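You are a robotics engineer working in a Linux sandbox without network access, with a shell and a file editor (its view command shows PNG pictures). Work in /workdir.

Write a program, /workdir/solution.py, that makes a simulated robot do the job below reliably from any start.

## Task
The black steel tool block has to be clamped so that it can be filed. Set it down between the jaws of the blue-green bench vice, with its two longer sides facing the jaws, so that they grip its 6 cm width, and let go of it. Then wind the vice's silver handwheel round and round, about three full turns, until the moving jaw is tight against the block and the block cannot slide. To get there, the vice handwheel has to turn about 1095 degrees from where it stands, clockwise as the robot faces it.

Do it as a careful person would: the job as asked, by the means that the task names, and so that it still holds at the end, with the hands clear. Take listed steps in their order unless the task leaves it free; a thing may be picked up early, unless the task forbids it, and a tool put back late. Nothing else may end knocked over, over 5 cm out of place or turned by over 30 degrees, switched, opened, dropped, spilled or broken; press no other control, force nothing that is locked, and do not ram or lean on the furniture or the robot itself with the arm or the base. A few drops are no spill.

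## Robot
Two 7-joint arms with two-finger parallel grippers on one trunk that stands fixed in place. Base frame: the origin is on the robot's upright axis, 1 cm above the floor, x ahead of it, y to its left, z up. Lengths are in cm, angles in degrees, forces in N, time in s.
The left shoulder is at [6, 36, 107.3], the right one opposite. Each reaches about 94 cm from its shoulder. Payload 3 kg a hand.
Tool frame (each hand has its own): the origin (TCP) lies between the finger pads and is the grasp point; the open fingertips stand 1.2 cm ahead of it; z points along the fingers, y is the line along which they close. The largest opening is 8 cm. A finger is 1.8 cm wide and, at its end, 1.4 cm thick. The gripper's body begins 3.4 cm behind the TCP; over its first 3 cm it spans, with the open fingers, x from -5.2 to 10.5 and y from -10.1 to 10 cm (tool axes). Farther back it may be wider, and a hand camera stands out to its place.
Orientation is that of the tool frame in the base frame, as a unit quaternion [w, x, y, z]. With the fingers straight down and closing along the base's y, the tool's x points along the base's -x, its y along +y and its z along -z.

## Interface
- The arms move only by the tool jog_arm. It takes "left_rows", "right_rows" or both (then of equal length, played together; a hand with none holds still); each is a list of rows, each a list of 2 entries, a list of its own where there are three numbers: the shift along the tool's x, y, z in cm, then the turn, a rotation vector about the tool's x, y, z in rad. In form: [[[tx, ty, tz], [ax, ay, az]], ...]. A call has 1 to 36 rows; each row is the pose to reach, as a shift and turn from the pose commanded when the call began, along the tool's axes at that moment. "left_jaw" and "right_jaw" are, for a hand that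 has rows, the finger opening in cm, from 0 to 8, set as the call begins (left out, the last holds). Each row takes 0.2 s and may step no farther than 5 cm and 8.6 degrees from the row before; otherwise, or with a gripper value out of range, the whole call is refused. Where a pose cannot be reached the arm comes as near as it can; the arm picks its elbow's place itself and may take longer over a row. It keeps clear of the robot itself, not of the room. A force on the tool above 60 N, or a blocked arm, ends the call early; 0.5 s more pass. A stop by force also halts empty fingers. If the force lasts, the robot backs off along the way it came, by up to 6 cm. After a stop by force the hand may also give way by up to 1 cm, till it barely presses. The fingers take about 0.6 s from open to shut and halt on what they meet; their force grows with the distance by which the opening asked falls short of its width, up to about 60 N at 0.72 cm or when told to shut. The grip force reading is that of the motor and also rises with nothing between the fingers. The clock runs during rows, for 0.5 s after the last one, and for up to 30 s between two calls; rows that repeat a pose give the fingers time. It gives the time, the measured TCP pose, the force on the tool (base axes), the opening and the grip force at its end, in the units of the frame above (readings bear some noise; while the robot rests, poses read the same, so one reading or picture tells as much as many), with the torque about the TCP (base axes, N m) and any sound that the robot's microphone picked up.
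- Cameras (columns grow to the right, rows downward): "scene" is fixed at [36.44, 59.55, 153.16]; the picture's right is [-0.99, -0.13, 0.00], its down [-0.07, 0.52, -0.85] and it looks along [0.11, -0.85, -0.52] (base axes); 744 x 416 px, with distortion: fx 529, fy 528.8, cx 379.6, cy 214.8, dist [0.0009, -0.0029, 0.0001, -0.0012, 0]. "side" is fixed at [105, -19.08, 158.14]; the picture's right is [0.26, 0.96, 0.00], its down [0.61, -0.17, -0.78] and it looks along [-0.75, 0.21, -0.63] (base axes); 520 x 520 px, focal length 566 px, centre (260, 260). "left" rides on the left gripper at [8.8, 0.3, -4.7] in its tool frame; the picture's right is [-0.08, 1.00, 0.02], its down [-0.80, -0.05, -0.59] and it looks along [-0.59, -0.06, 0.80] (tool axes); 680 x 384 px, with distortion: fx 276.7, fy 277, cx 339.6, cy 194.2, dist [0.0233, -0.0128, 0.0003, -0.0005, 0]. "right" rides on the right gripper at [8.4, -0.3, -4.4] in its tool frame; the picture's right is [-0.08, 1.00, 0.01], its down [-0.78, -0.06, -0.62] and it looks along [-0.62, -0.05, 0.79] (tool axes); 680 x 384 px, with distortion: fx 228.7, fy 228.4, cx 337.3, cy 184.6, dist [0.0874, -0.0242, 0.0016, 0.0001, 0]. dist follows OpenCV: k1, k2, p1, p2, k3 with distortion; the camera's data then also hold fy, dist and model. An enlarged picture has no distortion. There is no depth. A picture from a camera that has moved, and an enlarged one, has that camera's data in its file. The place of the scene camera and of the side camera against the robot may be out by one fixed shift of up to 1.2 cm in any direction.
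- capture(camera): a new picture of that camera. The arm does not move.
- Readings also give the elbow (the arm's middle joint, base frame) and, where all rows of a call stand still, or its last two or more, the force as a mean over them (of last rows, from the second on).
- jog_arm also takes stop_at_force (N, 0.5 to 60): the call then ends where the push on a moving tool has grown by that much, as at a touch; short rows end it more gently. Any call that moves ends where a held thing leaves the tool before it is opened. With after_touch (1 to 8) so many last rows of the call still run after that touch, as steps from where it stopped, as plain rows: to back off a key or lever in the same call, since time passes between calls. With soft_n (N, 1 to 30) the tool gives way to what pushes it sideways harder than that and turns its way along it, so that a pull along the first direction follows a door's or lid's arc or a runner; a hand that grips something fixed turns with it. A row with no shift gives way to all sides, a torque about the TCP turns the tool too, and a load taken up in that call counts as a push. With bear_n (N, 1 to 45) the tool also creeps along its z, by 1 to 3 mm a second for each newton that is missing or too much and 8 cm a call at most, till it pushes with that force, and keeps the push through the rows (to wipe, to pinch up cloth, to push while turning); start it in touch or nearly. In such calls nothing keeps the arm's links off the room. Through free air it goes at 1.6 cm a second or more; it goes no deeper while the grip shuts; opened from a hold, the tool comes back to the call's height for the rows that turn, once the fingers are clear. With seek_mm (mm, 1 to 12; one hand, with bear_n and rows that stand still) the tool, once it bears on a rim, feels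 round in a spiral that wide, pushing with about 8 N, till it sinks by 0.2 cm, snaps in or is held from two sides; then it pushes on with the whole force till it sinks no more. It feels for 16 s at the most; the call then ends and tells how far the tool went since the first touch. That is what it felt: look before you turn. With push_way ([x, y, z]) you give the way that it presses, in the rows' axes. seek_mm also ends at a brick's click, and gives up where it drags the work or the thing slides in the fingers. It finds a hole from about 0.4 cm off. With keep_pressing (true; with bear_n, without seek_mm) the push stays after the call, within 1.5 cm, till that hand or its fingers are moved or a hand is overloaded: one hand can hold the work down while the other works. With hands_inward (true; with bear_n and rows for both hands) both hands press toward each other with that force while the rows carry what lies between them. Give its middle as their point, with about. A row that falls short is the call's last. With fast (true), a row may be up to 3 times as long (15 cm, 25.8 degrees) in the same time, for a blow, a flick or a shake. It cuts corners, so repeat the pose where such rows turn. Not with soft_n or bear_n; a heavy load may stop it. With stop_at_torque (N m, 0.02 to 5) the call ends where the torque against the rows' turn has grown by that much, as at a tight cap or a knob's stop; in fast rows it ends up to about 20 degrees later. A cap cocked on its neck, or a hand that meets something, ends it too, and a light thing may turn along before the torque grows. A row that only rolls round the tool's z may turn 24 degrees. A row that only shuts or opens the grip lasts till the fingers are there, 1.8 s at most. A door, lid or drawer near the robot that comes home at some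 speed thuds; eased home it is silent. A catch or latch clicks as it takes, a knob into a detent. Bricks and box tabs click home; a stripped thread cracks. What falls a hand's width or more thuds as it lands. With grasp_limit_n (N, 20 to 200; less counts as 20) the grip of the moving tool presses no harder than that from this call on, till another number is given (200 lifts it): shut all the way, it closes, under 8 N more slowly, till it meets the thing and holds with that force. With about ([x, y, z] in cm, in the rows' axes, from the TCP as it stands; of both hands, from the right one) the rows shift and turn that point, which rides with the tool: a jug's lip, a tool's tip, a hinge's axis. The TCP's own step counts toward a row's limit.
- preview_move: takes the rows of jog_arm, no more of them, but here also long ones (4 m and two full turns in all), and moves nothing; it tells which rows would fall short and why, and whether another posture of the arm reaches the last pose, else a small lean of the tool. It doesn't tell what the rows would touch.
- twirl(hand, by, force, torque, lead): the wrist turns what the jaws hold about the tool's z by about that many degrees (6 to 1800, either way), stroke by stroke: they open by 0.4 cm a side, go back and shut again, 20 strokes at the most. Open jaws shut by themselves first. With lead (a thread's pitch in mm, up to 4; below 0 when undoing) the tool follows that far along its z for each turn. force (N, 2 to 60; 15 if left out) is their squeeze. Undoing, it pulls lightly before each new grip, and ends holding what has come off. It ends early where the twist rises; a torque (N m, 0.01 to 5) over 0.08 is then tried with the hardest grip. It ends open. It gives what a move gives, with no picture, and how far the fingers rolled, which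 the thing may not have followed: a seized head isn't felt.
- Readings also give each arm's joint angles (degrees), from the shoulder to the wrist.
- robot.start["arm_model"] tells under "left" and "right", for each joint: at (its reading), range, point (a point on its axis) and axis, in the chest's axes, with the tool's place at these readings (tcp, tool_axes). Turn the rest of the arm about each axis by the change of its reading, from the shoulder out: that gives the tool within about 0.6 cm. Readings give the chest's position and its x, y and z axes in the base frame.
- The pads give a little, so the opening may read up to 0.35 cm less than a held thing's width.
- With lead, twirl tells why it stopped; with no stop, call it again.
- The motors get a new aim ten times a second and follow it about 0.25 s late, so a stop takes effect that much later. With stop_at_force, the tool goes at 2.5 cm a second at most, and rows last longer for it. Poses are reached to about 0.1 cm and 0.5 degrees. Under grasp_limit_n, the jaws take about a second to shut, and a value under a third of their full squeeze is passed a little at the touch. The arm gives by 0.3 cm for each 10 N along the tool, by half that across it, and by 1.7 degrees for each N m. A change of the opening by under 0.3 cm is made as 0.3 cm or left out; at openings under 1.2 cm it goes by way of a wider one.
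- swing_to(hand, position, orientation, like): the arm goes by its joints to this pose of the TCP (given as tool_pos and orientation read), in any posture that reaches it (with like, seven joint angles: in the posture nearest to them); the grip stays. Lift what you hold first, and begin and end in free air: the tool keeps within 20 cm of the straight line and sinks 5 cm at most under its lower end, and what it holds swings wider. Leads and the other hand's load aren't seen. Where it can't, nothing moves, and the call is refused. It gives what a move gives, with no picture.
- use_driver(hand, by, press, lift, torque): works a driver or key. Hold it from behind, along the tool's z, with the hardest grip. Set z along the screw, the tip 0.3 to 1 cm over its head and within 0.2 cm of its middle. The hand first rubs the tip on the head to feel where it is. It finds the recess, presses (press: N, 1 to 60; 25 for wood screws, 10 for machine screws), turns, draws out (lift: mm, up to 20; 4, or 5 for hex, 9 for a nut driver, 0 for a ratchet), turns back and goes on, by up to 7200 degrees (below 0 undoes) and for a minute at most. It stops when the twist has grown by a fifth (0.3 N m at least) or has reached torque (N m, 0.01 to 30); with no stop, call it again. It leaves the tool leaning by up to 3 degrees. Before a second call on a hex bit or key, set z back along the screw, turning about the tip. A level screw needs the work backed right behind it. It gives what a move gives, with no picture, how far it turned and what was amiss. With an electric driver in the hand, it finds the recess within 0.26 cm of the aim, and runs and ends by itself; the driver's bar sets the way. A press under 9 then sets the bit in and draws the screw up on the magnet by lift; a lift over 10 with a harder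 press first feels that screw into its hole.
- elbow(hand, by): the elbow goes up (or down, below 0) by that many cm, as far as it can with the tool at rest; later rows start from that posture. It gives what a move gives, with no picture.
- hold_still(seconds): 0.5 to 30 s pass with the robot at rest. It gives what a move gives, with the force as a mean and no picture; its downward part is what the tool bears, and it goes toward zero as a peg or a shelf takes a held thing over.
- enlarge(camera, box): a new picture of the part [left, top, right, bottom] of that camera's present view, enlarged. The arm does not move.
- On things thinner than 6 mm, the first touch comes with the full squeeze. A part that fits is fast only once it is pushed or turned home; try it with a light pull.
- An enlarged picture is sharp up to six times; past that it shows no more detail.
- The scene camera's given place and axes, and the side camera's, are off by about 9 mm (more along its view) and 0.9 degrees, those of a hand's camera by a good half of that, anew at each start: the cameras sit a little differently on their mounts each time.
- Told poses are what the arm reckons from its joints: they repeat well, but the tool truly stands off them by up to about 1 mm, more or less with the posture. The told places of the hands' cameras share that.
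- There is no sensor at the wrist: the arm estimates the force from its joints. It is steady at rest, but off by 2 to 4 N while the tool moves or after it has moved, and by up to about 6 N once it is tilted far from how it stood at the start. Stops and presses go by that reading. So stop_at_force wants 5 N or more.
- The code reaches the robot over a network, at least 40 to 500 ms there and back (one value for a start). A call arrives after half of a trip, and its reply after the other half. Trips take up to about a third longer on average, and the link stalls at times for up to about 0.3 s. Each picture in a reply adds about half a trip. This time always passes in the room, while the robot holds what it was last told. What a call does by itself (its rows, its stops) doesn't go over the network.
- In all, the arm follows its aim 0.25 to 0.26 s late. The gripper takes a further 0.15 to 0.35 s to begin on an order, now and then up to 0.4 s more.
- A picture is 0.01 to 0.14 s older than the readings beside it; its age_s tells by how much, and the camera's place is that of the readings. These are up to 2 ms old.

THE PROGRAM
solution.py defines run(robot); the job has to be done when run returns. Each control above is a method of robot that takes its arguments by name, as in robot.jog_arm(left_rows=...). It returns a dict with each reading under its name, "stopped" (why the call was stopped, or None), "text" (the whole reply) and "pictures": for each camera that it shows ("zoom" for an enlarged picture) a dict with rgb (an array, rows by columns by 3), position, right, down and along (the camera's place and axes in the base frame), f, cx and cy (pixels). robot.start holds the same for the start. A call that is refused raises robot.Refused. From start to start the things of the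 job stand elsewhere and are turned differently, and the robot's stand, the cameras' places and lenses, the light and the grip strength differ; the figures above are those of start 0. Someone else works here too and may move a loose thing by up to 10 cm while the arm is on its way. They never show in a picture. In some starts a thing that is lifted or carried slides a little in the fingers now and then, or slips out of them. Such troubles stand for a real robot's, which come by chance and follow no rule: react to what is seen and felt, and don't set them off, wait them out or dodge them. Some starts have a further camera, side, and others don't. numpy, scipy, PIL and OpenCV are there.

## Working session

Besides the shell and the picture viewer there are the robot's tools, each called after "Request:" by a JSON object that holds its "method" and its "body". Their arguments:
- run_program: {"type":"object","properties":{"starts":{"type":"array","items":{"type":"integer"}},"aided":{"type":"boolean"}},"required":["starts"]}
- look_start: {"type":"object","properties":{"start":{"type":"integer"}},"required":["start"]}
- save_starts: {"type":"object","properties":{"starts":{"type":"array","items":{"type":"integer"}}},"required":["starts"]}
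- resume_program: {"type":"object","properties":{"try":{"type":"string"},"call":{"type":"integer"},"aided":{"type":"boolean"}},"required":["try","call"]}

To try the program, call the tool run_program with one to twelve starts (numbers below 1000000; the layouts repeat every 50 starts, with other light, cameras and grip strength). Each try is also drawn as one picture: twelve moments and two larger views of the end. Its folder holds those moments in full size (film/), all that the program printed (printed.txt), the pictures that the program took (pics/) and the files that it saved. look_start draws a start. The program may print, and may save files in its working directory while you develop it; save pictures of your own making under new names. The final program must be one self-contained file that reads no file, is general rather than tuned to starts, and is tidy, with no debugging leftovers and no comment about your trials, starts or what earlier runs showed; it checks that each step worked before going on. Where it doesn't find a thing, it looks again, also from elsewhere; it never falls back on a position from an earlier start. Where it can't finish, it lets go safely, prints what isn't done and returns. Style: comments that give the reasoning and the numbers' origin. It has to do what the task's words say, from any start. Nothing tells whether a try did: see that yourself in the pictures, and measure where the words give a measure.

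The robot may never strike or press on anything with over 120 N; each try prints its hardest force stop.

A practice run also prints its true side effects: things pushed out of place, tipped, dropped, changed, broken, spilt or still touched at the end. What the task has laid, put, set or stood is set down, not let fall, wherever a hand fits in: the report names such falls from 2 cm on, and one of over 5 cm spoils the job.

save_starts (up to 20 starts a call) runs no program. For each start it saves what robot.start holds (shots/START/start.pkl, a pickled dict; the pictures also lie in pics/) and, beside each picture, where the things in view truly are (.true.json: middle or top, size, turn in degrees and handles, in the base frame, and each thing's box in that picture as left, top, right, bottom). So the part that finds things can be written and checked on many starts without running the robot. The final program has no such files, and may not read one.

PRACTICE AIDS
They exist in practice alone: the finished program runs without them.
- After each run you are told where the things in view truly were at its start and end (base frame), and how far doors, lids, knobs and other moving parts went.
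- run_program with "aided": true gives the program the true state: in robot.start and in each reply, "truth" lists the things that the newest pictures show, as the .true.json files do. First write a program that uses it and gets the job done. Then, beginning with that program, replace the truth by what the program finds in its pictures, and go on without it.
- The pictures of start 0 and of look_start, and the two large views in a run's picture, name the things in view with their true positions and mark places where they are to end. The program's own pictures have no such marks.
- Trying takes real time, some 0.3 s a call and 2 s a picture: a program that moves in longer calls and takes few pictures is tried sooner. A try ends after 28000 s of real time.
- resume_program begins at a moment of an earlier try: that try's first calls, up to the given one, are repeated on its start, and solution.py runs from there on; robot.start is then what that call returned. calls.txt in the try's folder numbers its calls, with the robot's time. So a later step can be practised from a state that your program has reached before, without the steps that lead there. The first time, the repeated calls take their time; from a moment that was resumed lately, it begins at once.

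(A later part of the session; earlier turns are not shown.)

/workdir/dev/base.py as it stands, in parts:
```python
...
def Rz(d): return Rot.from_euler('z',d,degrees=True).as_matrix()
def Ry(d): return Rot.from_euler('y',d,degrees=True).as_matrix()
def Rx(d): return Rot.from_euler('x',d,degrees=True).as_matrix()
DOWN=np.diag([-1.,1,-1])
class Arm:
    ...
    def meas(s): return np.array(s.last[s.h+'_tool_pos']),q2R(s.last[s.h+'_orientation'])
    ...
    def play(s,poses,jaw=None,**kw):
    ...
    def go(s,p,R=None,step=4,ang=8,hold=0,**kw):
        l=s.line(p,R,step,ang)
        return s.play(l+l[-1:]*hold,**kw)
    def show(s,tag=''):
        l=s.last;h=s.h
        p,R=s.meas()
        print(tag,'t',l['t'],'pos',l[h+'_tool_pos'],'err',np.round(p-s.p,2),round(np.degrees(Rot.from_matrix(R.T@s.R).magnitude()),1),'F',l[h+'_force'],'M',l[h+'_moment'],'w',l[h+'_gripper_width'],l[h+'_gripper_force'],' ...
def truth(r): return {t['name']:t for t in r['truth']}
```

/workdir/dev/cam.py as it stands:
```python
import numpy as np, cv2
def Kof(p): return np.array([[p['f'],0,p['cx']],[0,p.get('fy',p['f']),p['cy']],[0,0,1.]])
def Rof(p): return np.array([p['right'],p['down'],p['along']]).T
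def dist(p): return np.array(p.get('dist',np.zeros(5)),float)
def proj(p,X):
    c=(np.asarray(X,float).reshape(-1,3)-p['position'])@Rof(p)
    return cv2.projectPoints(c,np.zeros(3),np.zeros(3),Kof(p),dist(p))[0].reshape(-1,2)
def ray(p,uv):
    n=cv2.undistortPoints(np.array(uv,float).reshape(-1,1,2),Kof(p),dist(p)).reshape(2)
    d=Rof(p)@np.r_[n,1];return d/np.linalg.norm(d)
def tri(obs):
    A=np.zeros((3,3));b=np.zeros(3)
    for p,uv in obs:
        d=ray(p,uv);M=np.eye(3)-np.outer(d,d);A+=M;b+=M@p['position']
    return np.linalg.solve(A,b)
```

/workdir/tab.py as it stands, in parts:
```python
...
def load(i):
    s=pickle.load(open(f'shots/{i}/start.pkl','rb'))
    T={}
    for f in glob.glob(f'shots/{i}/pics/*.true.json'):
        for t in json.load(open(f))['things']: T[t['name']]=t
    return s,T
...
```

View /tmp/a.png

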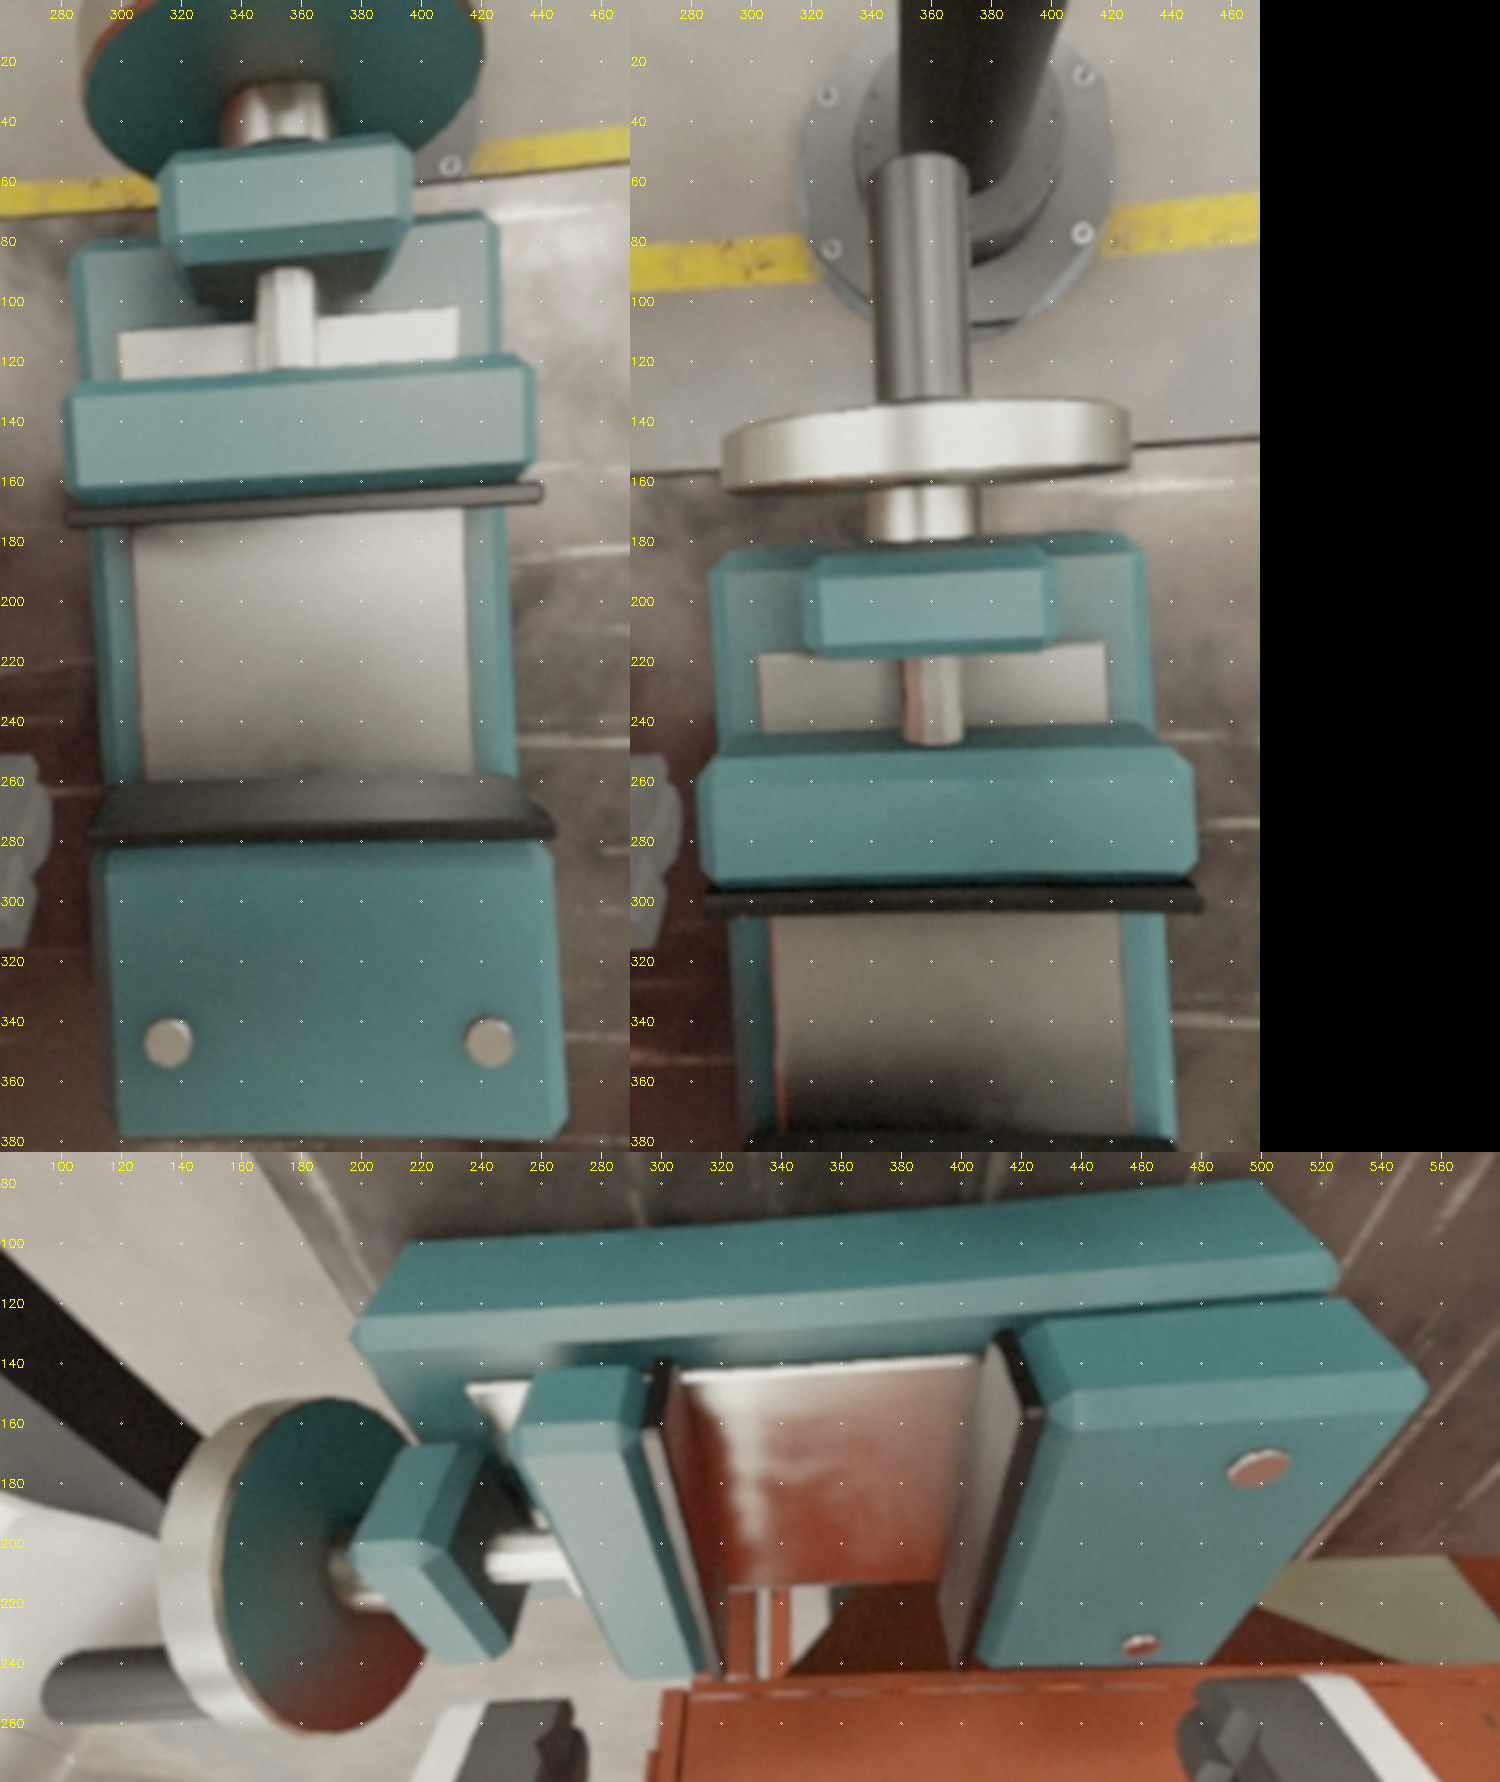

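```bash
cd /workdir; python3 - <<'E'
import sys;sys.path.insert(0,'dev')
from cam import *;from base import *
o=pickle.load(open('/workdir/runs/004_start0/views.pkl','rb'))
P=[r['pictures']['right'] for r in o]
s=1.038;V=Rz(-4);O=np.array([64,-14.5,87.1])
def A(x,y): return (P[1],(260+x/3-.5,y/3-.5))
def B(x,y): return (P[2],(260+(x-630)/3-.5,y/3-.5))
def C(x,y): return (P[6],(80+x/3-.5,70+(y-1152)/3-.5))
def t(n,*obs):
    X=tri(obs);print(n,np.round((X-O)@V/s,2),[np.round(proj(p,X)[0]-uv,1) for p,uv in obs])
t('boltL',A(490,1043),C(1260,1470))
t('boltR',A(168,1043),C(1142,1646))
t('fixplate top L',A(552,830),C(1035,1412))
t('movplate top L',A(541,493),B(1200,902),C(653,1430))
t('bed near L',A(458,308),B(1104,642),C(470,1393))
t('mov top near L',A(519,368),B(1174,748),C(538,1458))
t('mov top far L',A(519,462),B(1180,870),C(622,1454))
t('bear top near L',A(393,144),B(1041,568),C(365,1570))
t('bear top far L',A(393,221),B(1042,637),C(420,1570))
t('fix top near L',A(535,858),C(1083,1430))
t('fix top far L',A(549,1133),C(1402,1415))
t('base top near L',A(482,221),B(1131,552),C(375,1352))
t('peg tip top',B(922,153),C(58,1718))
t('wheel top near',B(922,402),C(240,1732))
t('wheel top far',B(922,477),C(335,1733))
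def pl(n,ob,v):
    p,uv=ob;d=ray(p,uv)@V;c=(p['position']-O)@V/s;print(n,np.round(c+d*(v-c[1])/d[1],2))
for v in (5.5,6):
  pl('base bot near',C(408,1243),v);pl('base bot far',C(1258,1180),v);pl('base up far',C(1328,1252),v);pl('base up near',C(362,1322),v)
pl('fix low far',C(1345,1300),5);pl('fix up far',C(1415,1372),5);pl('mov low',C(542,1372),5)
O=np.array([67.1,6.5,87.1]);V=Rz(-36)
t('pin',(P[8],(1751-1360,898-768)),(P[9],(319,1296-1152)),(P[10],(1091-680,1295-1152)),(P[1],(1268-680,185)))
t('pin2',(P[10],(1000-680,1358-1152)),(P[1],(1278-680,256)),(P[0],(519,237)))
t('boss',(P[8],(1726-1360,974-768)),(P[9],(364,1359-1152)),(P[10],(1044-680,1357-1152)),(P[1],(1306-680,225)))
E
```

```text
boltL [9.43 4.24 9.18] [array([0.7, 2.6]), array([-2.6, -0.8])]
boltR [ 9.5  -3.82  9.03] [array([0. , 2.4]), array([-1.7, -0.8])]
fixplate top L [4.37 6.11 8.87] [array([0.4, 2.3]), array([-2.5, -0.6])]
movplate top L [-4.    6.18  8.69] [array([-1.1,  2.3]), array([0.1, 1.5]), array([-3.9, -0.9])]
bed near L [-9.49  5.14  5.62] [array([-1.5,  1.4]), array([-0.6,  2.3]), array([-4.7, -1.2])]
mov top near L [-7.17  5.69  8.57] [array([-2.5,  1.4]), array([-1.9,  7.4]), array([-9.8, -3.5])]
mov top far L [-4.81  5.67  8.85] [array([-0.6,  2. ]), array([-0.7,  1.9]), array([-4.1, -1.1])]
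bear top near L [-12.06   2.72   9.53] [array([-1.6,  3.5]), array([-1.2,  2.3]), array([-6.1, -0. ])]
bear top far L [-10.52   2.7    9.58] [array([-1.2,  1.5]), array([-0.7,  2.1]), array([-3.7, -0.5])]
fix top near L [5.22 5.68 8.97] [array([1.2, 5.2]), array([-5.7, -1.3])]
fix top far L [11.63  5.52  9.07] [array([0.6, 1.8]), array([-2. , -0.5])]
base top near L [-11.93   6.08   4.93] [array([-1.1,  2.9]), array([-1.9,  2.3]), array([-7.3, -1.1])]
peg tip top [-19.99   0.31  11.81] [array([-3. ,  4.8]), array([-5.3,  0.5])]
wheel top near [-15.4    0.03  12.3 ] [array([-3.5,  5.1]), array([-5.7, -0.3])]
wheel top far [-13.68  -0.26  12.25] [array([-7.2, 11.4]), array([-11.5,  -1.2])]
base bot near [-13.03   5.5   -1.7 ]
base bot far [13.56  5.5  -1.27]
base up far [13.43  5.5   2.91]
base up near [-12.83   5.5    2.79]
base bot near [-12.45   6.    -0.69]
base bot far [12.91  6.   -0.29]
base up far [12.79  6.    3.7 ]
base up near [-12.26   6.     3.58]
fix low far [13.36  5.    4.35]
fix up far [13.31  5.    7.25]
mov low [-7.42  5.    4.9 ]
pin [-2.74 -1.87  3.71] [array([-2.3,  4.1]), array([-3.7, -3.2]), array([-3.2,  4.9]), array([-1.8, -2.6])]
pin2 [2.37 2.66 3.21] [array([-0.1,  3.4]), array([-2.5, -1. ]), array([-0.5, -0.4])]
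boss [-0.33  0.23  5.9 ] [array([-1.1,  3.4]), array([-2.3, -3.3]), array([-0.2,  4.9]), array([-4.1, -1.7])]
```

```bash
cd /workdir; python3 - <<'E'
import sys;sys.path.insert(0,'dev');sys.path.insert(0,'.')
from cam import *;from base import *;from tab import load
s,T=load(0);p=s['pictures']['side']
def onz(p,uv,z): d=ray(p,uv);return p['position']+d*(z-p['position'][2])/d[2]
for uv in [(433,257),(380,182),(200,211),(0,336),(360,240)]: print(uv,onz(p,uv,74).round(1))
for i,pts in [(2,dict(topfront=(917-739,84),botfront=(985-739,283))),(3,dict(topfront=(1651-1477,55),botfront=(1712-1477,268))),(10,dict(topfront=(153,1360-1239),botfront=(222,1546-1239))),(5,dict(topfront=(930-739,481-413),botfront=(988-739,632-413)))]:
    s,T=load(i);p=s['pictures']['scene'];j=T['vice jaws'];k=j['size'][0]/10;V=Rz(j['yaw']+90);O=np.r_[j['top'][:2],T['tool block']['foot_top_z'][0]]
    for n,uv in pts.items():
        d=ray(p,np.array(uv)*2232/2216)@V;c=(p['position']-O)@V/k
        print(i,n,[np.round(c+d*(u-c[0])/d[0],1) for u in (-10,)],O[2]/k)
for i in range(40):
    s,T=load(i);print(i,s['left_orientation'],s['right_orientation'],s['left_joint angles'],s['right_joint angles']) if i<9 else 0
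from PIL import Image
ims=[Image.fromarray(load(i)[0]['pictures'][c]['rgb']) for i in (7,2) for c in ('side','right')]
M=Image.new('RGB',(1200,1040))
for k,im in enumerate(ims):M.paste(im,(k%2*520,k//2*520))
M.save('/tmp/a.png')
E
```

```text
(433, 257) [14.3 48.5 74. ]
(380, 182) [-20.5  50.8  74. ]
(200, 211) [-19.6  -1.4  74. ]
(0, 336) [ 14.3 -48.9  74. ]
(360, 240) [ 3.5 34.4 74. ]
2 topfront [array([-10. , -22.3,  43.4])] 83.92523364485983
2 botfront [array([-10. , -22.9,  -1.8])] 83.92523364485983
3 topfront [array([-10. , -23. ,  44.6])] 86.0
3 botfront [array([-10. , -22.1,  -0.8])] 86.0
10 topfront [array([-10. , -22.3,  45.7])] 85.0
10 botfront [array([-10. , -25.1,  -7.5])] 85.0
5 topfront [array([-10. , -25.3,  48. ])] 86.06382978723404
5 botfront [array([-10. , -27.4,   2.5])] 86.06382978723404
0 [0.0, 0.0, 1.0, 0.0] [0.0, 0.0, 1.0, 0.0] [16.7, 1.0, 4.8, 80.2, -0.1, 98.9, 21.6] [5.8, -15.7, 5.7, 105.9, 1.5, 89.7, 11.3]
1 [0.0, 0.0, 1.0, 0.001] [0.0, 0.0, 1.0, 0.0] [28.7, 0.9, 6.0, 98.9, -0.2, 80.2, 34.7] [2.6, -33.2, -3.0, 129.8, -1.7, 83.4, 0.3]
2 [0.0, 0.0, 1.0, 0.0] [0.0, -0.001, 1.0, 0.0] [2.7, -40.0, -5.5, 123.8, -3.5, 96.0, -1.9] [37.4, 5.5, 5.8, 80.5, -0.5, 94.0, 43.1]
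3 [0.0, 0.0, 1.0, 0.0] [0.0, -0.001, 1.0, 0.0] [11.9, -17.3, 10.1, 94.4, 3.0, 102.6, 22.2] [5.5, 0.1, 4.1, 86.7, 0.0, 93.2, 9.5]
4 [0.0, 0.0, 1.0, 0.0] [0.0, 0.0, 1.0, 0.0] [27.0, -6.4, 5.1, 84.4, 0.6, 101.9, 32.2] [4.0, -24.7, -3.4, 102.2, -1.5, 102.5, 0.6]
5 [0.0, 0.0, 1.0, 0.0] [-0.001, 0.0, 1.0, 0.0] [16.1, 5.0, 6.0, 94.9, -0.5, 80.1, 22.1] [7.9, -36.9, 5.5, 136.2, 3.3, 80.6, 11.7]
6 [0.001, 0.0, 1.0, 0.0] [-0.001, 0.0, 1.0, -0.001] [21.9, -9.9, 5.6, 106.8, 0.9, 83.0, 27.3] [0.4, -19.7, 4.6, 114.4, 1.5, 85.4, 4.6]
7 [0.0, 0.0, 1.0, 0.0] [0.001, 0.0, 1.0, 0.0] [39.5, -3.3, 6.1, 78.8, 0.4, 104.5, 45.7] [-3.5, -27.7, -6.8, 105.9, -3.2, 101.6, -10.2]
8 [0.0, 0.0, 1.0, 0.0] [0.0, 0.0, 1.0, 0.0] [3.1, -2.8, 5.0, 85.1, 0.3, 97.7, 8.2] [12.2, -20.2, 7.6, 97.1, 2.7, 102.9, 20.0]
```

View /tmp/a.png

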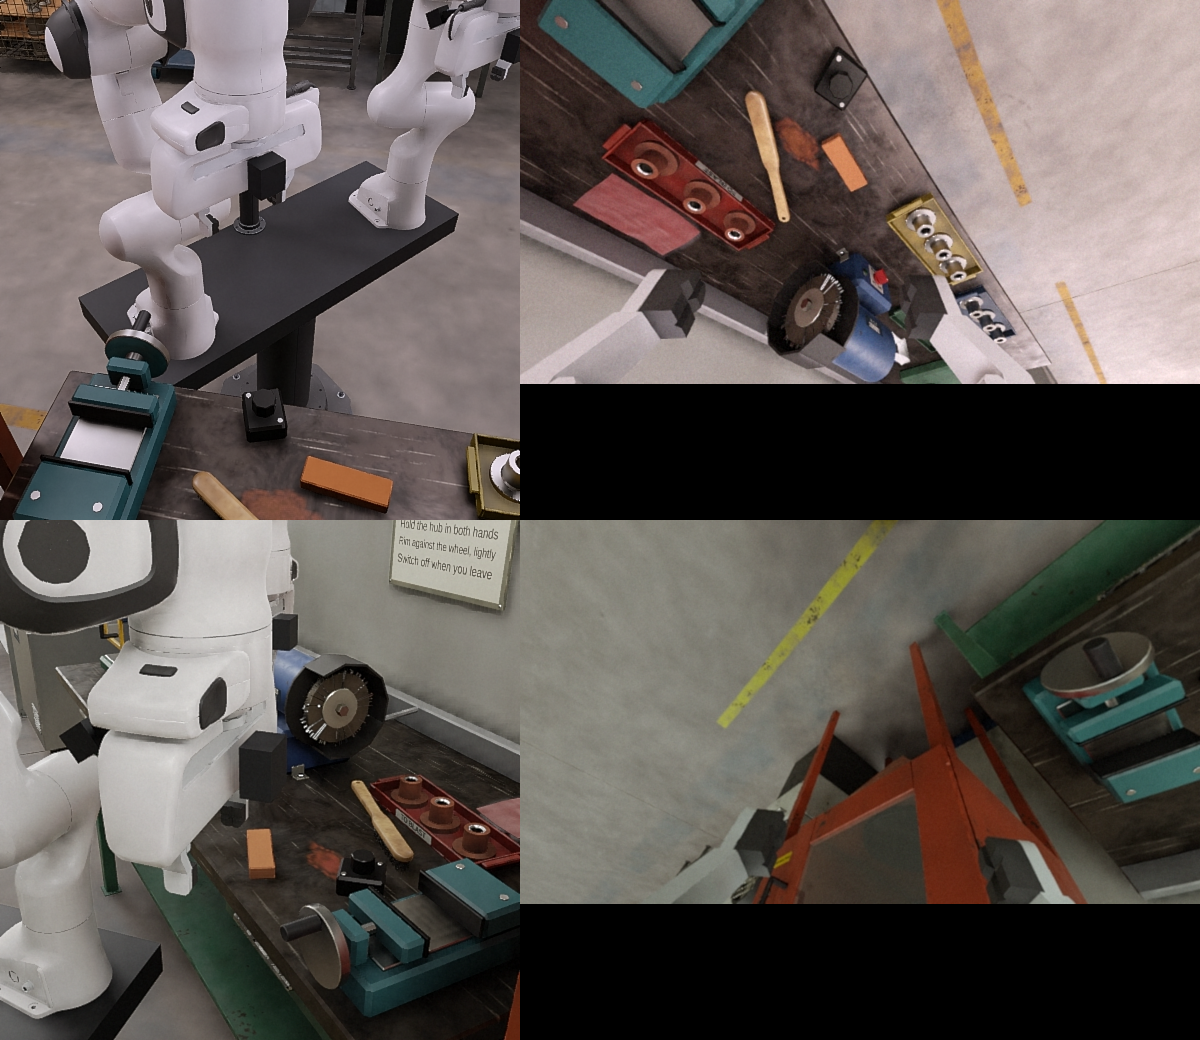

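```bash
cd /workdir; cat > dev/kin.py <<'E'
import numpy as np
from scipy.spatial.transform import Rotation as Rot
def spin(axis, ang):
    return Rot.from_rotvec(np.multiply.outer(ang, axis)).as_matrix()
def apply(R, v): return np.einsum('...ij,...j->...i', R, v)
def turn_between(axis, a, b):
    return np.arctan2(np.cross(a, b) @ axis, np.sum(a * b, -1) - (a @ axis) * (b @ axis))
def two_turns(w1, w2, a, b, sign):
    # spin(w1,t1) spin(w2,t2) a = b, w1 square to w2
    k1, k2 = b @ w1, a @ w2
    rest = np.sum(a * a, -1) - k1 ** 2 - k2 ** 2
    mid = np.outer(k1, w1) + np.outer(k2, w2) + np.outer(sign * np.sqrt(np.abs(rest)), np.cross(w1, w2))
    return turn_between(w1, mid, b), turn_between(w2, a, mid), rest >= 0
class Kin:
    def __init__(s, start, hand):
        m = start['arm_model'][hand]; C = np.array(start['chest axes']).T; c = np.array(start['chest position'])
        s.at = np.array(m['at']); s.lo, s.hi = np.array(m['range']).T
        s.pt = np.array(m['point']) @ C.T + c
        s.ax = np.array(m['axis']) @ C.T; s.ax /= np.linalg.norm(s.ax, axis=1)[:, None]
        s.p0 = C @ m['tcp'] + c; s.R0 = C @ np.array(m['tool_axes']).T
    def frames(s, q):
        d = np.radians(np.atleast_2d(q) - s.at); R = np.tile(np.eye(3), (len(d), 1, 1)); t = np.zeros((len(d), 3)); out = []
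        for j in range(7):
            Rj = spin(s.ax[j], d[:, j]); t = t + apply(R, s.pt[j] - Rj @ s.pt[j]); R = R @ Rj; out.append((R, t))
        return out
    def fk(s, q):
        R, t = s.frames(q)[-1]; return R @ s.p0 + t, R @ s.R0
    def ik(s, p, R, step=4):
        q7 = np.arange(s.lo[6] + 2, s.hi[6], step); n = len(q7)
        d7 = np.radians(np.tile(q7, 4) - s.at[6]); sw = np.repeat([1, -1, 1, -1], n); ss = np.repeat([1, 1, -1, -1], n)
        S, E, W = s.pt[0], s.pt[3], s.pt[4]; ax = s.ax
        R7 = R @ s.R0.T; P7 = p + R7 @ (s.pt[6] - s.p0)
        G = R7 @ spin(ax[6], -d7); w = P7 + G @ (W - s.pt[6])
        a, b = np.linalg.norm(S - E), np.linalg.norm(W - E)
        c = (a * a + b * b - np.sum((w - S) ** 2, 1)) / (2 * a * b)
        now = turn_between(ax[3], S - E, W - E)
        d4 = np.sign(now) * np.arccos(np.clip(c, -1, 1)) - now
        R4 = spin(ax[3], d4)
        d5, d6, ok1 = two_turns(ax[4], ax[5], apply(G.transpose(0, 2, 1), S - w), (S - E) @ R4 + E - W, sw)
        R3 = G @ (R4 @ spin(ax[4], d5) @ spin(ax[5], d6)).transpose(0, 2, 1)
        d1, d2, ok2 = two_turns(ax[0], ax[1], np.tile(ax[2], (4 * n, 1)), R3 @ ax[2], ss)
        d3 = turn_between(ax[2], np.tile(ax[3], (4 * n, 1)), (spin(ax[0], d1) @ spin(ax[1], d2)).transpose(0, 2, 1) @ R3 @ ax[3])
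        q = s.at + np.degrees(np.c_[d1, d2, d3, d4, d5, d6, d7]); mid = (s.lo + s.hi) / 2
        q = (q - mid + 180) % 360 - 180 + mid
        return q[(np.abs(c) < 1) & ok1 & ok2 & np.all((q > s.lo) & (q < s.hi), 1)]
    def margin(s, q):
        m = np.minimum(q - s.lo, s.hi - q); m[:, 3] = np.minimum(m[:, 3], q[:, 3] - 27); return m.min(1)
    def balls(s, q):
        F = s.frames(q); P = lambda j, x: F[j][0] @ x + F[j][1]
        E = P(3, s.pt[3]); W = P(4, s.pt[4]); fa = (s.pt[3] - s.pt[4]) @ s.ax[4] * s.ax[4]
        B = [(E, 7.5), (P(3, s.pt[4] + .9 * fa), 6.5), (P(3, s.pt[4] + .6 * fa), 6.5), (P(3, s.pt[4] + .3 * fa), 7), (W, 7)]
        for x, r in [((0, 0, -25), 5.5), ((0, 0, -18), 5), ((0, 0, -12), 5), ((0, 7, -7), 3.5), ((0, -7, -7), 3.5), ((-2.5, 0, -6), 3), ((9, 0, -6), 2.5)]:
            B.append((P(6, s.p0 + s.R0 @ x), r))
        return np.stack([b for b, r in B], 1), np.array([r for b, r in B])
def boxd(X, lo, hi):
    d = np.maximum(np.array(lo) - X, X - hi); return np.linalg.norm(np.maximum(d, 0), axis=-1) + np.minimum(d.max(-1), 0)
def clearance(k, q, O, V, sc):
    X, r = k.balls(q); L = (X - O) @ V / sc
    d = [boxd(L, (-11, -100, -90), (60, -22, 46)) * sc, boxd(L, (-14, -13, -90), (50, 150, 0)) * sc, boxd(X, (-21, -50, 0), (14.5, 50, 74))]
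    for y in (36, -36): d += [boxd(X, (6, y, 74), (6, y, 107)) - 8]
    return (np.min(d, 0) - r).min(1)
E
cat > dev/t_kin.py <<'E'
import sys;sys.path.insert(0,'dev');sys.path.insert(0,'.')
from base import *;from kin import *;from tab import load
import time
s,T=load(0);K={h:Kin(s,h) for h in('left','right')}
k=K['right'];q=np.array([-52.0, -48.8, 108.0, 149.6, 108.4, 9.1, -31.7]);p,R=k.fk(q);print(p)
t=time.time();Q=k.ik(p[0],R[0]);print(time.time()-t,len(Q),np.abs(k.fk(Q)[0]-p).max(),np.abs(Q-q).max(1).min())
def lay(i):
    s,T=load(i);j=T['vice jaws'];return np.r_[j['top'][:2],T['tool block']['foot_top_z'][0]],j['yaw']+90,j['size'][0]/10
L=[(i,)+lay(i) for i in (0,1,14,21,23,2,7)]
for y in(-55,-40,-30,-20,20,30,40,55):L.append((f's{y}',Rz(y)@[72,-13,84],y,1))
for name,O,yaw,sc in L:
    V=Rz(yaw);print('==',name,O.round(),yaw)
    for h,k in K.items():
        res=[]
        for al in(0,25,45,60,70):
          for be in range(-135,181,45):
            R=V@Rx(-be)@Ry(al-90)@DOWN
            e=[]
            for th in np.radians([0,90,180,270]):
                Q=k.ik(O+V@[-19,-3.6*np.sin(th),7.3+3.6*np.cos(th)]*sc,R)
                e.append(np.minimum(k.margin(Q),clearance(k,Q,O,V,sc)*5).max() if len(Q) else -99)
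            res.append((round(min(e)),al,be))
        print(h,sorted(res)[::-1][:5],'top:',[r[0] for r in res if r[2]==0])
E
python3 dev/t_kin.py
```

```text
[[ 44.82167211 -14.54403828  89.41681916]]
0.001081705093383789 159 0.00408811825221278 0.7963275089388588
== 0 [ 64. -14.  87.] -4.0
left [(45, 60, 0), (44, 0, 90), (44, 0, 45), (44, 0, -90), (42, 70, 0)] top: [2, 28, 42, 45, 42]
right [(29, 60, 45), (28, 45, 90), (24, 70, 45), (24, 70, -45), (23, 45, 180)] top: [18, 21, 17, 17, 21]
== 1 [ 62. -20.  78.] -3.0
left [(41, 60, 0), (39, 70, 0), (38, 45, 0), (37, 25, 45), (31, 45, -45)] top: [2, 18, 38, 41, 39]
right [(27, 60, 0), (25, 60, 45), (24, 45, 90), (22, 25, 90), (21, 70, 45)] top: [18, 17, 20, 27, 20]
== 14 [74. -8. 82.] 7.0
left [(43, 60, 0), (42, 45, 0), (42, 0, 90), (42, 0, 45), (42, 0, -90)] top: [-99, 22, 42, 43, 40]
right [(40, 70, 0), (38, 60, 0), (35, 25, 90), (33, 45, 45), (32, 45, 0)] top: [27, 13, 32, 38, 40]
== 21 [64. -0. 80.] 6.0
left [(39, 70, 0), (38, 60, 0), (36, 45, 0), (34, 25, -45), (34, 25, -90)] top: [14, 21, 36, 38, 39]
right [(37, 45, 0), (35, 70, 0), (34, 60, 0), (34, 25, 90), (33, 25, 0)] top: [32, 33, 37, 34, 35]
== 23 [ 62. -24.  87.] -7.0
left [(46, 45, 0), (44, 60, 0), (42, 70, 0), (40, 25, 45), (31, 25, 90)] top: [2, 27, 46, 44, 42]
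right [(24, 70, 45), (23, 45, 135), (22, 45, 90), (21, 70, -45), (20, 60, 90)] top: [11, 11, 17, 11, 11]
== 2 [62. 42. 90.] 46.0
left [(30, 60, -45), (30, 25, -90), (29, 45, -45), (29, 45, -90), (29, 25, -135)] top: [6, 9, 11, 15, 18]
right [(46, 60, 0), (43, 70, 0), (42, 45, 0), (38, 25, 90), (36, 45, -45)] top: [5, 18, 42, 46, 43]
== 7 [ 35. -66.  91.] -49.0
left [(3, 70, 90), (3, 70, 45), (2, 60, 135), (2, 60, 45), (2, 45, 90)] top: [-99, -56, -37, -99, -99]
right [(3, 70, 135), (3, 70, 90), (3, 70, -135), (2, 60, 135), (-2, 60, -135)] top: [-99, -99, -99, -99, -99]
== s-55 [ 31. -66.  84.] -55
left [(-4, 70, 90), (-4, 70, 45), (-5, 45, 90), (-6, 60, 90), (-6, 60, 45)] top: [-99, -54, -51, -99, -99]
right [(-4, 70, 135), (-4, 70, 90), (-4, 70, -45), (-5, 70, -90), (-6, 60, 135)] top: [-99, -99, -99, -99, -99]
== s-40 [ 47. -56.  84.] -40
left [(28, 60, 45), (23, 70, 45), (22, 45, 90), (20, 60, 90), (19, 45, 135)] top: [-99, -30, -15, 11, -99]
right [(19, 45, 135), (17, 60, 90), (15, 70, 90), (14, 60, 135), (9, 70, 180)] top: [-32, -99, -99, 5, 6]
== s-30 [ 56. -47.  84.] -30
left [(41, 60, 0), (32, 70, 0), (28, 60, 45), (27, 25, 135), (23, 70, 45)] top: [-99, 1, 17, 41, 32]
right [(22, 45, 135), (20, 60, 90), (16, 45, 90), (15, 70, 90), (15, 70, 45)] top: [-5, 1, 7, 14, 6]
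== s-20 [ 63. -37.  84.] -20
left [(44, 60, 0), (43, 45, 0), (41, 70, 0), (32, 25, 135), (28, 60, 45)] top: [-99, 23, 43, 44, 41]
right [(25, 45, 90), (23, 70, 45), (23, 70, -45), (22, 45, 180), (22, 45, 135)] top: [12, 12, 17, 13, 11]
== s20 [72. 12. 84.] 20
left [(41, 70, 0), (39, 60, 0), (39, 0, 135), (38, 25, -45), (38, 0, 180)] top: [6, 25, 36, 39, 41]
right [(44, 60, 0), (41, 70, 0), (40, 45, 0), (35, 25, 90), (34, 45, 45)] top: [24, 16, 40, 44, 41]
== s30 [69. 25. 84.] 30
left [(35, 25, -90), (34, 45, -45), (32, 25, 180), (32, 25, -45), (32, 25, -135)] top: [6, 22, 26, 29, 31]
right [(44, 60, 0), (41, 70, 0), (35, 25, 90), (34, 45, 45), (34, 45, 0)] top: [20, 14, 34, 44, 41]
== s40 [64. 36. 84.] 40
left [(35, 25, -90), (32, 25, -135), (31, 45, -45), (28, 60, -45), (28, 25, 180)] top: [10, 15, 17, 18, 20]
right [(44, 60, 0), (41, 70, 0), (39, 45, 0), (35, 25, 90), (34, 45, 45)] top: [16, 13, 39, 44, 41]
== s55 [52. 52. 84.] 55
left [(27, 45, -90), (26, 25, -135), (24, 25, -90), (23, 70, -45), (22, 60, -45)] top: [7, 8, 7, 8, 6]
right [(44, 60, 0), (41, 70, 0), (41, 45, 0), (34, 45, -45), (28, 60, -45)] top: [10, 13, 41, 44, 41]
```

```bash
cd /workdir; ls . dev runs; cat >> dev/t_kin.py <<'E'
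E
python3 - <<'E'
import sys;sys.path.insert(0,'dev');sys.path.insert(0,'.')
from base import *;from kin import *;from tab import load
s,T=load(7);K={h:Kin(s,h) for h in('left','right')}
j=T['vice jaws'];O,yaw,sc=np.r_[j['top'][:2],T['tool block']['foot_top_z'][0]],j['yaw']+90,j['size'][0]/10;V=Rz(yaw)
print(T['vice handwheel'])
for h,k in K.items():
  for al,be in[(70,90),(70,45),(60,45),(45,90),(60,135),(80,45),(80,20),(90,0)]:
    R=V@Rx(-be)@Ry(al-90)@DOWN;o=[]
    for th in np.radians([0,90,180,270]):
        Q=k.ik(O+V@[-18.5,-3.6*np.sin(th),7.3+3.6*np.cos(th)]*sc,R)
        if not len(Q): o.append(None);continue
        m=k.margin(Q);c=clearance(k,Q,O,V,sc);i=np.argmax(np.minimum(m,c*5+15))
        o.append((round(m[i]),round(float(c[i]),1)))
    print(h,al,be,o)
E
```

```text
.:
dev
pics
runs
shots
solution.py
start0
tab.py

dev:
base.py
cam.py
kin.py
t_kin.py

runs:
003_start0
004_start0
{'name': 'vice handwheel', 'centre': [24.3, -54.0, 98.8], 'handles': [[22.1, -51.4, 102.3]], 'moves': 'turns', 'axis': [0.65, -0.76, 0.0], 'pivot': [25.9, -55.8, 98.4], 'now': -0.0, 'shut_open': [0.0, 360.0]}
left 70 90 [(33, 2.0), (21, 1.1), (28, 2.0), (39, 3.8)]
left 70 45 [(26, 1.7), (19, 0.7), (32, 1.7), (36, 3.4)]
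left 60 45 [(40, 1.1), (22, 0.9), (34, 1.1), (43, 2.5)]
left 45 90 [(22, 1.0), (19, 0.5), (20, 1.0), (25, 1.6)]
left 60 135 [(21, 1.1), (14, 0.4), (19, 1.1), (26, 2.5)]
left 80 45 [(13, 2.7), None, (16, 2.7), (29, 4.6)]
left 80 20 [None, None, None, None]
left 90 0 [None, None, None, None]
right 70 90 [(12, 0.6), (7, -1.7), (13, 2.0), (17, 3.8)]
right 70 45 [(2, 0.9), None, None, (4, -1.3)]
right 60 45 [None, (2, 0.9), (3, 1.1), None]
right 45 90 [None, (1, 1.4), None, (4, 1.6)]
right 60 135 [(12, 1.1), (11, 0.9), (18, 1.1), (19, 2.5)]
right 80 45 [(9, 0.8), None, (2, 1.3), (9, -0.4)]
right 80 20 [(1, 2.2), None, None, (0, 3.7)]
right 90 0 [(4, 2.8), (0, 2.7), None, (1, 3.8)]
```

```bash
cd /workdir; cat dev/base.py > solution.py; cat >> solution.py <<'E'
def run(robot):
    T=truth(robot.start)
    j=T['vice jaws'];s=j['size'][0]/10;yaw=j['yaw']+90;J=np.array(j['top']);V=Rz(yaw)
    b=T['tool block'];B=np.r_[b['centre'][:2],b['foot_top_z'][0]]
    a=Arm(robot,'right');out=[]
    l=Arm(robot,'left');l.go([40,45,130])
    def snap(a,n=None):
        a.show()
        r=robot.capture(camera=a.h);r['pose']=a.meas();out.append(r)
        if n: print('   ',truth(r).get(n))
    g=3.6*s+1.55
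    R=Rz(b['yaw']+36)@DOWN
    a.go(B+[0,0,16],R);snap(a)
    a.go(B+[0,0,g],step=2,jaw=6.5);snap(a)
    a.go(a.p,jaw=0);snap(a,'tool block')
    a.go(a.p+[0,0,2],hold=2);snap(a,'tool block')
    a.go(a.p+[0,0,9],step=2,hold=2);snap(a,'tool block')
    R2=Rz(yaw-90+36)@DOWN
    a.go([J[0],J[1],a.p[2]],R2,step=2.5,ang=6);snap(a,'tool block')
    a.go(J+[0,0,g+1],step=1);snap(a,'tool block')
    a.go(J+[0,0,g-3],step=.3,stop_at_force=10);print(a.last['text']);snap(a,'tool block')
    a.go(a.p,jaw=6);snap(a,'tool block')
    a.go(a.p+[0,0,12],jaw=6);snap(a,'tool block')
    a.go([40,-25,125],DOWN)
    a.go([25,-50,130],Rz(-40)@DOWN);a.show('park')
    h=T['vice handwheel'];H=np.array(h['handles'][0]);r=3.6*s
    C=H-[0,0,r];R=V@Ry(-35)@DOWN
    a=l;rho=1.1*s;sec=np.radians(40)
    a.go(H-8*R[:,2],R,jaw=5);a.show()
    def at(t,o): return C+V@[0,-r*np.sin(t),r*np.cos(t)+o],R
    def off(t0,t):
        x=np.linspace(t0,t0+np.pi/2,91);d=-rho*np.sign(np.sin(x))*(abs(np.cos(x))<np.sin(sec))
        o=np.cumsum(d)*np.radians(1);return np.interp(t,x,o-o[-1]/2)
    def tell(tag):
        a.show(tag);c=robot.capture(camera='left');w=truth(c)['vice handwheel']
        print('    now',w['now'],'peg-tcp',np.round((np.array(w['handles'][0])-a.meas()[0])@V,2))
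    for k in range(12):
        t0=k*np.pi/2
        a.go(at(t0,off(t0,t0))[0],step=2,jaw=3.2,hold=2)
        if k<4: tell('open')
        a.go(a.p,jaw=0,grasp_limit_n=20)
        th=t0+np.radians(np.arange(10,91 if k<11 else 71,10))
        a.play([at(t,off(t0,t)) for t in th])
        tell(k) if k<4 or k>10 else a.show(k)
        if a.last['stopped']: break
    else:
      a.go(at(np.radians(1060),0)[0],jaw=3.2,hold=2);a.go(a.p,jaw=0)
      for d in range(1070,1150,8):
        a.play([at(np.radians(d),0)]*3);tell(d)
        if a.last['stopped'] or np.linalg.norm(a.last['left_force'])>42: break
    a.go(a.meas()[0],jaw=5,hold=2);tell('rel')
    a.go(a.p-10*R[:,2]);snap(a)
    robot.hold_still(seconds=10)
    pickle.dump(out,open('views.pkl','wb'))
E
```

```text
(no output)
```

Request:
{"method": "run_program", "body": {"starts": [0], "aided": true}}

```text
start 0: the program ran to its end; ended at 152 s after 96 calls; force stops 0; side effects: none; picture: runs/005_start0/film.png
truly, at the start (base frame, cm): tool block middle [67.1, 6.5, 90.2], turned -36.0 degrees; vice jaws top [64.0, -14.5, 92.9], turned -94.0 degrees; vice handwheel middle [48.3, -13.4, 95.1], turned to 0.0 degrees (shut 0.0, open 360.0); vice jaw middle [58.0, -14.1, 94.7], slid to 0.0 (shut -1.6, open 2.6); blast cabinet door middle [50.3, -63.7, 110.4], turned to 0.0 degrees (shut 0.0, open 110.0)
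truly, at the end (base frame, cm): tool block middle [67.8, 14.2, 90.2], turned -36.0 degrees; vice jaws top [64.0, -14.5, 92.9], turned -94.0 degrees; vice handwheel middle [48.2, -13.7, 94.9], turned to 1138.7 degrees (shut 0.0, open 360.0); vice jaw middle [60.0, -14.2, 94.7], slid to 1.97 (shut -1.6, open 2.6); blast cabinet door middle [50.3, -63.7, 110.4], turned to 0.0 degrees (shut 0.0, open 110.0)
truly, parts that move: vice handwheel turns from 0 (shut) to 360 (open) degrees: 0 at the start, -0.4 to 1138.7 on the way, 1138.7 at the end; vice jaw slides from -16 (shut) to 26 (open) mm: 0 at the start, 0 to 19.7 on the way, 19.7 at the end; blast cabinet door turns from 0 (shut) to 110 (open) degrees: 0 at the start, 0 to 0 on the way, 0 at the end; wire wheel brush turns from 0 (shut) to 360 (open) degrees: 0 at the start, 0 to 0 on the way, 0 at the end; finishing bench right drawer slides from 0 (shut) to 385 (open) mm: 0 at the start, 0 to 0 on the way, 0 at the end
, 43.5, 98.5]
    now 1054.0 peg-tcp [-0.02  0.03 -0.57]
1070 t 122.4 pos [45.08, -12.24, 98.31] err [ 0.03  0.21 -0.03] 0.3 F [0.1, 4.9, 3.3] M [0.26, 0.31, -0.05] w 2.05 16.9 q [6.1, 19.0, 51.4, 120.6, -68.0, 44.1, 99.3]
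    now 1065.6 peg-tcp [-0.08  0.03 -0.01]
1078 t 124.1 pos [45.08, -12.64, 98.45] err [0.07 0.33 0.05] 0.5 F [-1.0, 8.8, 4.1] M [0.34, 0.3, -0.16] w 2.05 16.8 q [6.8, 19.6, 51.4, 119.8, -67.8, 45.0, 99.1]
    now 1072.0 peg-tcp [-0.08  0.03 -0.05]
1086 t 125.8 pos [45.02, -13.29, 98.43] err [0.05 0.2  0.05] 0.3 F [1.8, 6.1, 5.0] M [0.26, 0.48, -0.11] w 2.06 17.9 q [6.2, 21.2, 52.8, 118.7, -68.9, 46.3, 99.7]
    now 1081.9 peg-tcp [-0.02 -0.01 -0.03]
1094 t 127.5 pos [45.0, -13.83, 98.42] err [0.06 0.17 0.13] 0.3 F [2.2, 5.3, 6.5] M [0.23, 0.5, -0.12] w 2.03 16.8 q [7.1, 22.1, 52.6, 117.7, -69.2, 47.0, 99.8]
    now 1090.7 peg-tcp [-0.1   0.02 -0.12]
1102 t 129.2 pos [44.97, -14.22, 98.23] err [0.07 0.28 0.1 ] 0.5 F [1.0, 9.3, 6.9] M [0.29, 0.49, 0.04] w 2.05 18.4 q [8.0, 22.9, 52.2, 116.9, -69.5, 47.9, 100.0]
    now 1096.5 peg-tcp [-0.07  0.02  0.07]
1110 t 130.8 pos [44.92, -14.85, 97.93] err [0.05 0.12 0.03] 0.3 F [-0.6, 7.9, 4.8] M [-0.05, 0.38, -0.09] w 2.06 18.3 q [9.0, 24.0, 51.8, 116.0, -70.2, 48.3, 100.5]
    now 1106.6 peg-tcp [-0.02  0.05  0.07]
1118 t 132.5 pos [44.88, -15.26, 97.83] err [0.04 0.14 0.22] 0.3 F [0.7, 5.3, 8.1] M [0.16, 0.42, -0.12] w 2.03 16.2 q [9.9, 24.8, 51.5, 115.2, -70.6, 48.9, 100.8]
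    now 1114.4 peg-tcp [-0.08  0.05 -0.03]
1126 t 134.2 pos [44.88, -15.59, 97.41] err [0.07 0.2  0.15] 0.4 F [-0.3, 6.3, 9.0] M [0.29, 0.32, -0.01] w 2.06 18.2 q [10.8, 25.7, 51.0, 114.6, -71.2, 49.4, 101.2]
    now 1121.2 peg-tcp [-0.08 -0.02  0.09]
1134 t 135.9 pos [44.84, -16.01, 97.03] err [0.05 0.11 0.17] 0.3 F [-0.3, 4.9, 7.9] M [0.25, 0.35, 0.08] w 2.06 18.5 q [11.5, 26.6, 50.6, 113.9, -71.9, 49.6, 101.8]
    now 1130.0 peg-tcp [-0.04  0.01  0.07]
1142 t 137.6 pos [44.82, -16.32, 96.63] err [0.05 0.08 0.22] 0.3 F [0.3, 1.9, 10.5] M [0.4, 0.38, 0.16] w 2.03 17.3 q [12.3, 27.4, 50.1, 113.4, -72.5, 49.9, 102.3]
    now 1138.5 peg-tcp [-0.12  0.01 -0.03]
rel t 139.3 pos [44.82, -16.32, 96.62] err [ 0.    0.   -0.01] 0.3 F [-1.2, -0.5, 3.9] M [0.35, 0.24, 0.18] w 5.04 0.0 q [12.3, 27.4, 50.0, 113.4, -72.5, 49.9, 102.3]
    now 1138.7 peg-tcp [-0.12  0.01 -0.02]
 t 141.1 pos [39.09, -15.9, 104.77] err [-0.01  0.02 -0.05] 0.3 F [-0.5, -0.1, 3.3] M [0.14, 0.21, 0.07] w 5.04 0.1 q [7.4, 12.4, 58.5, 118.5, -56.3, 50.6, 95.4]
```

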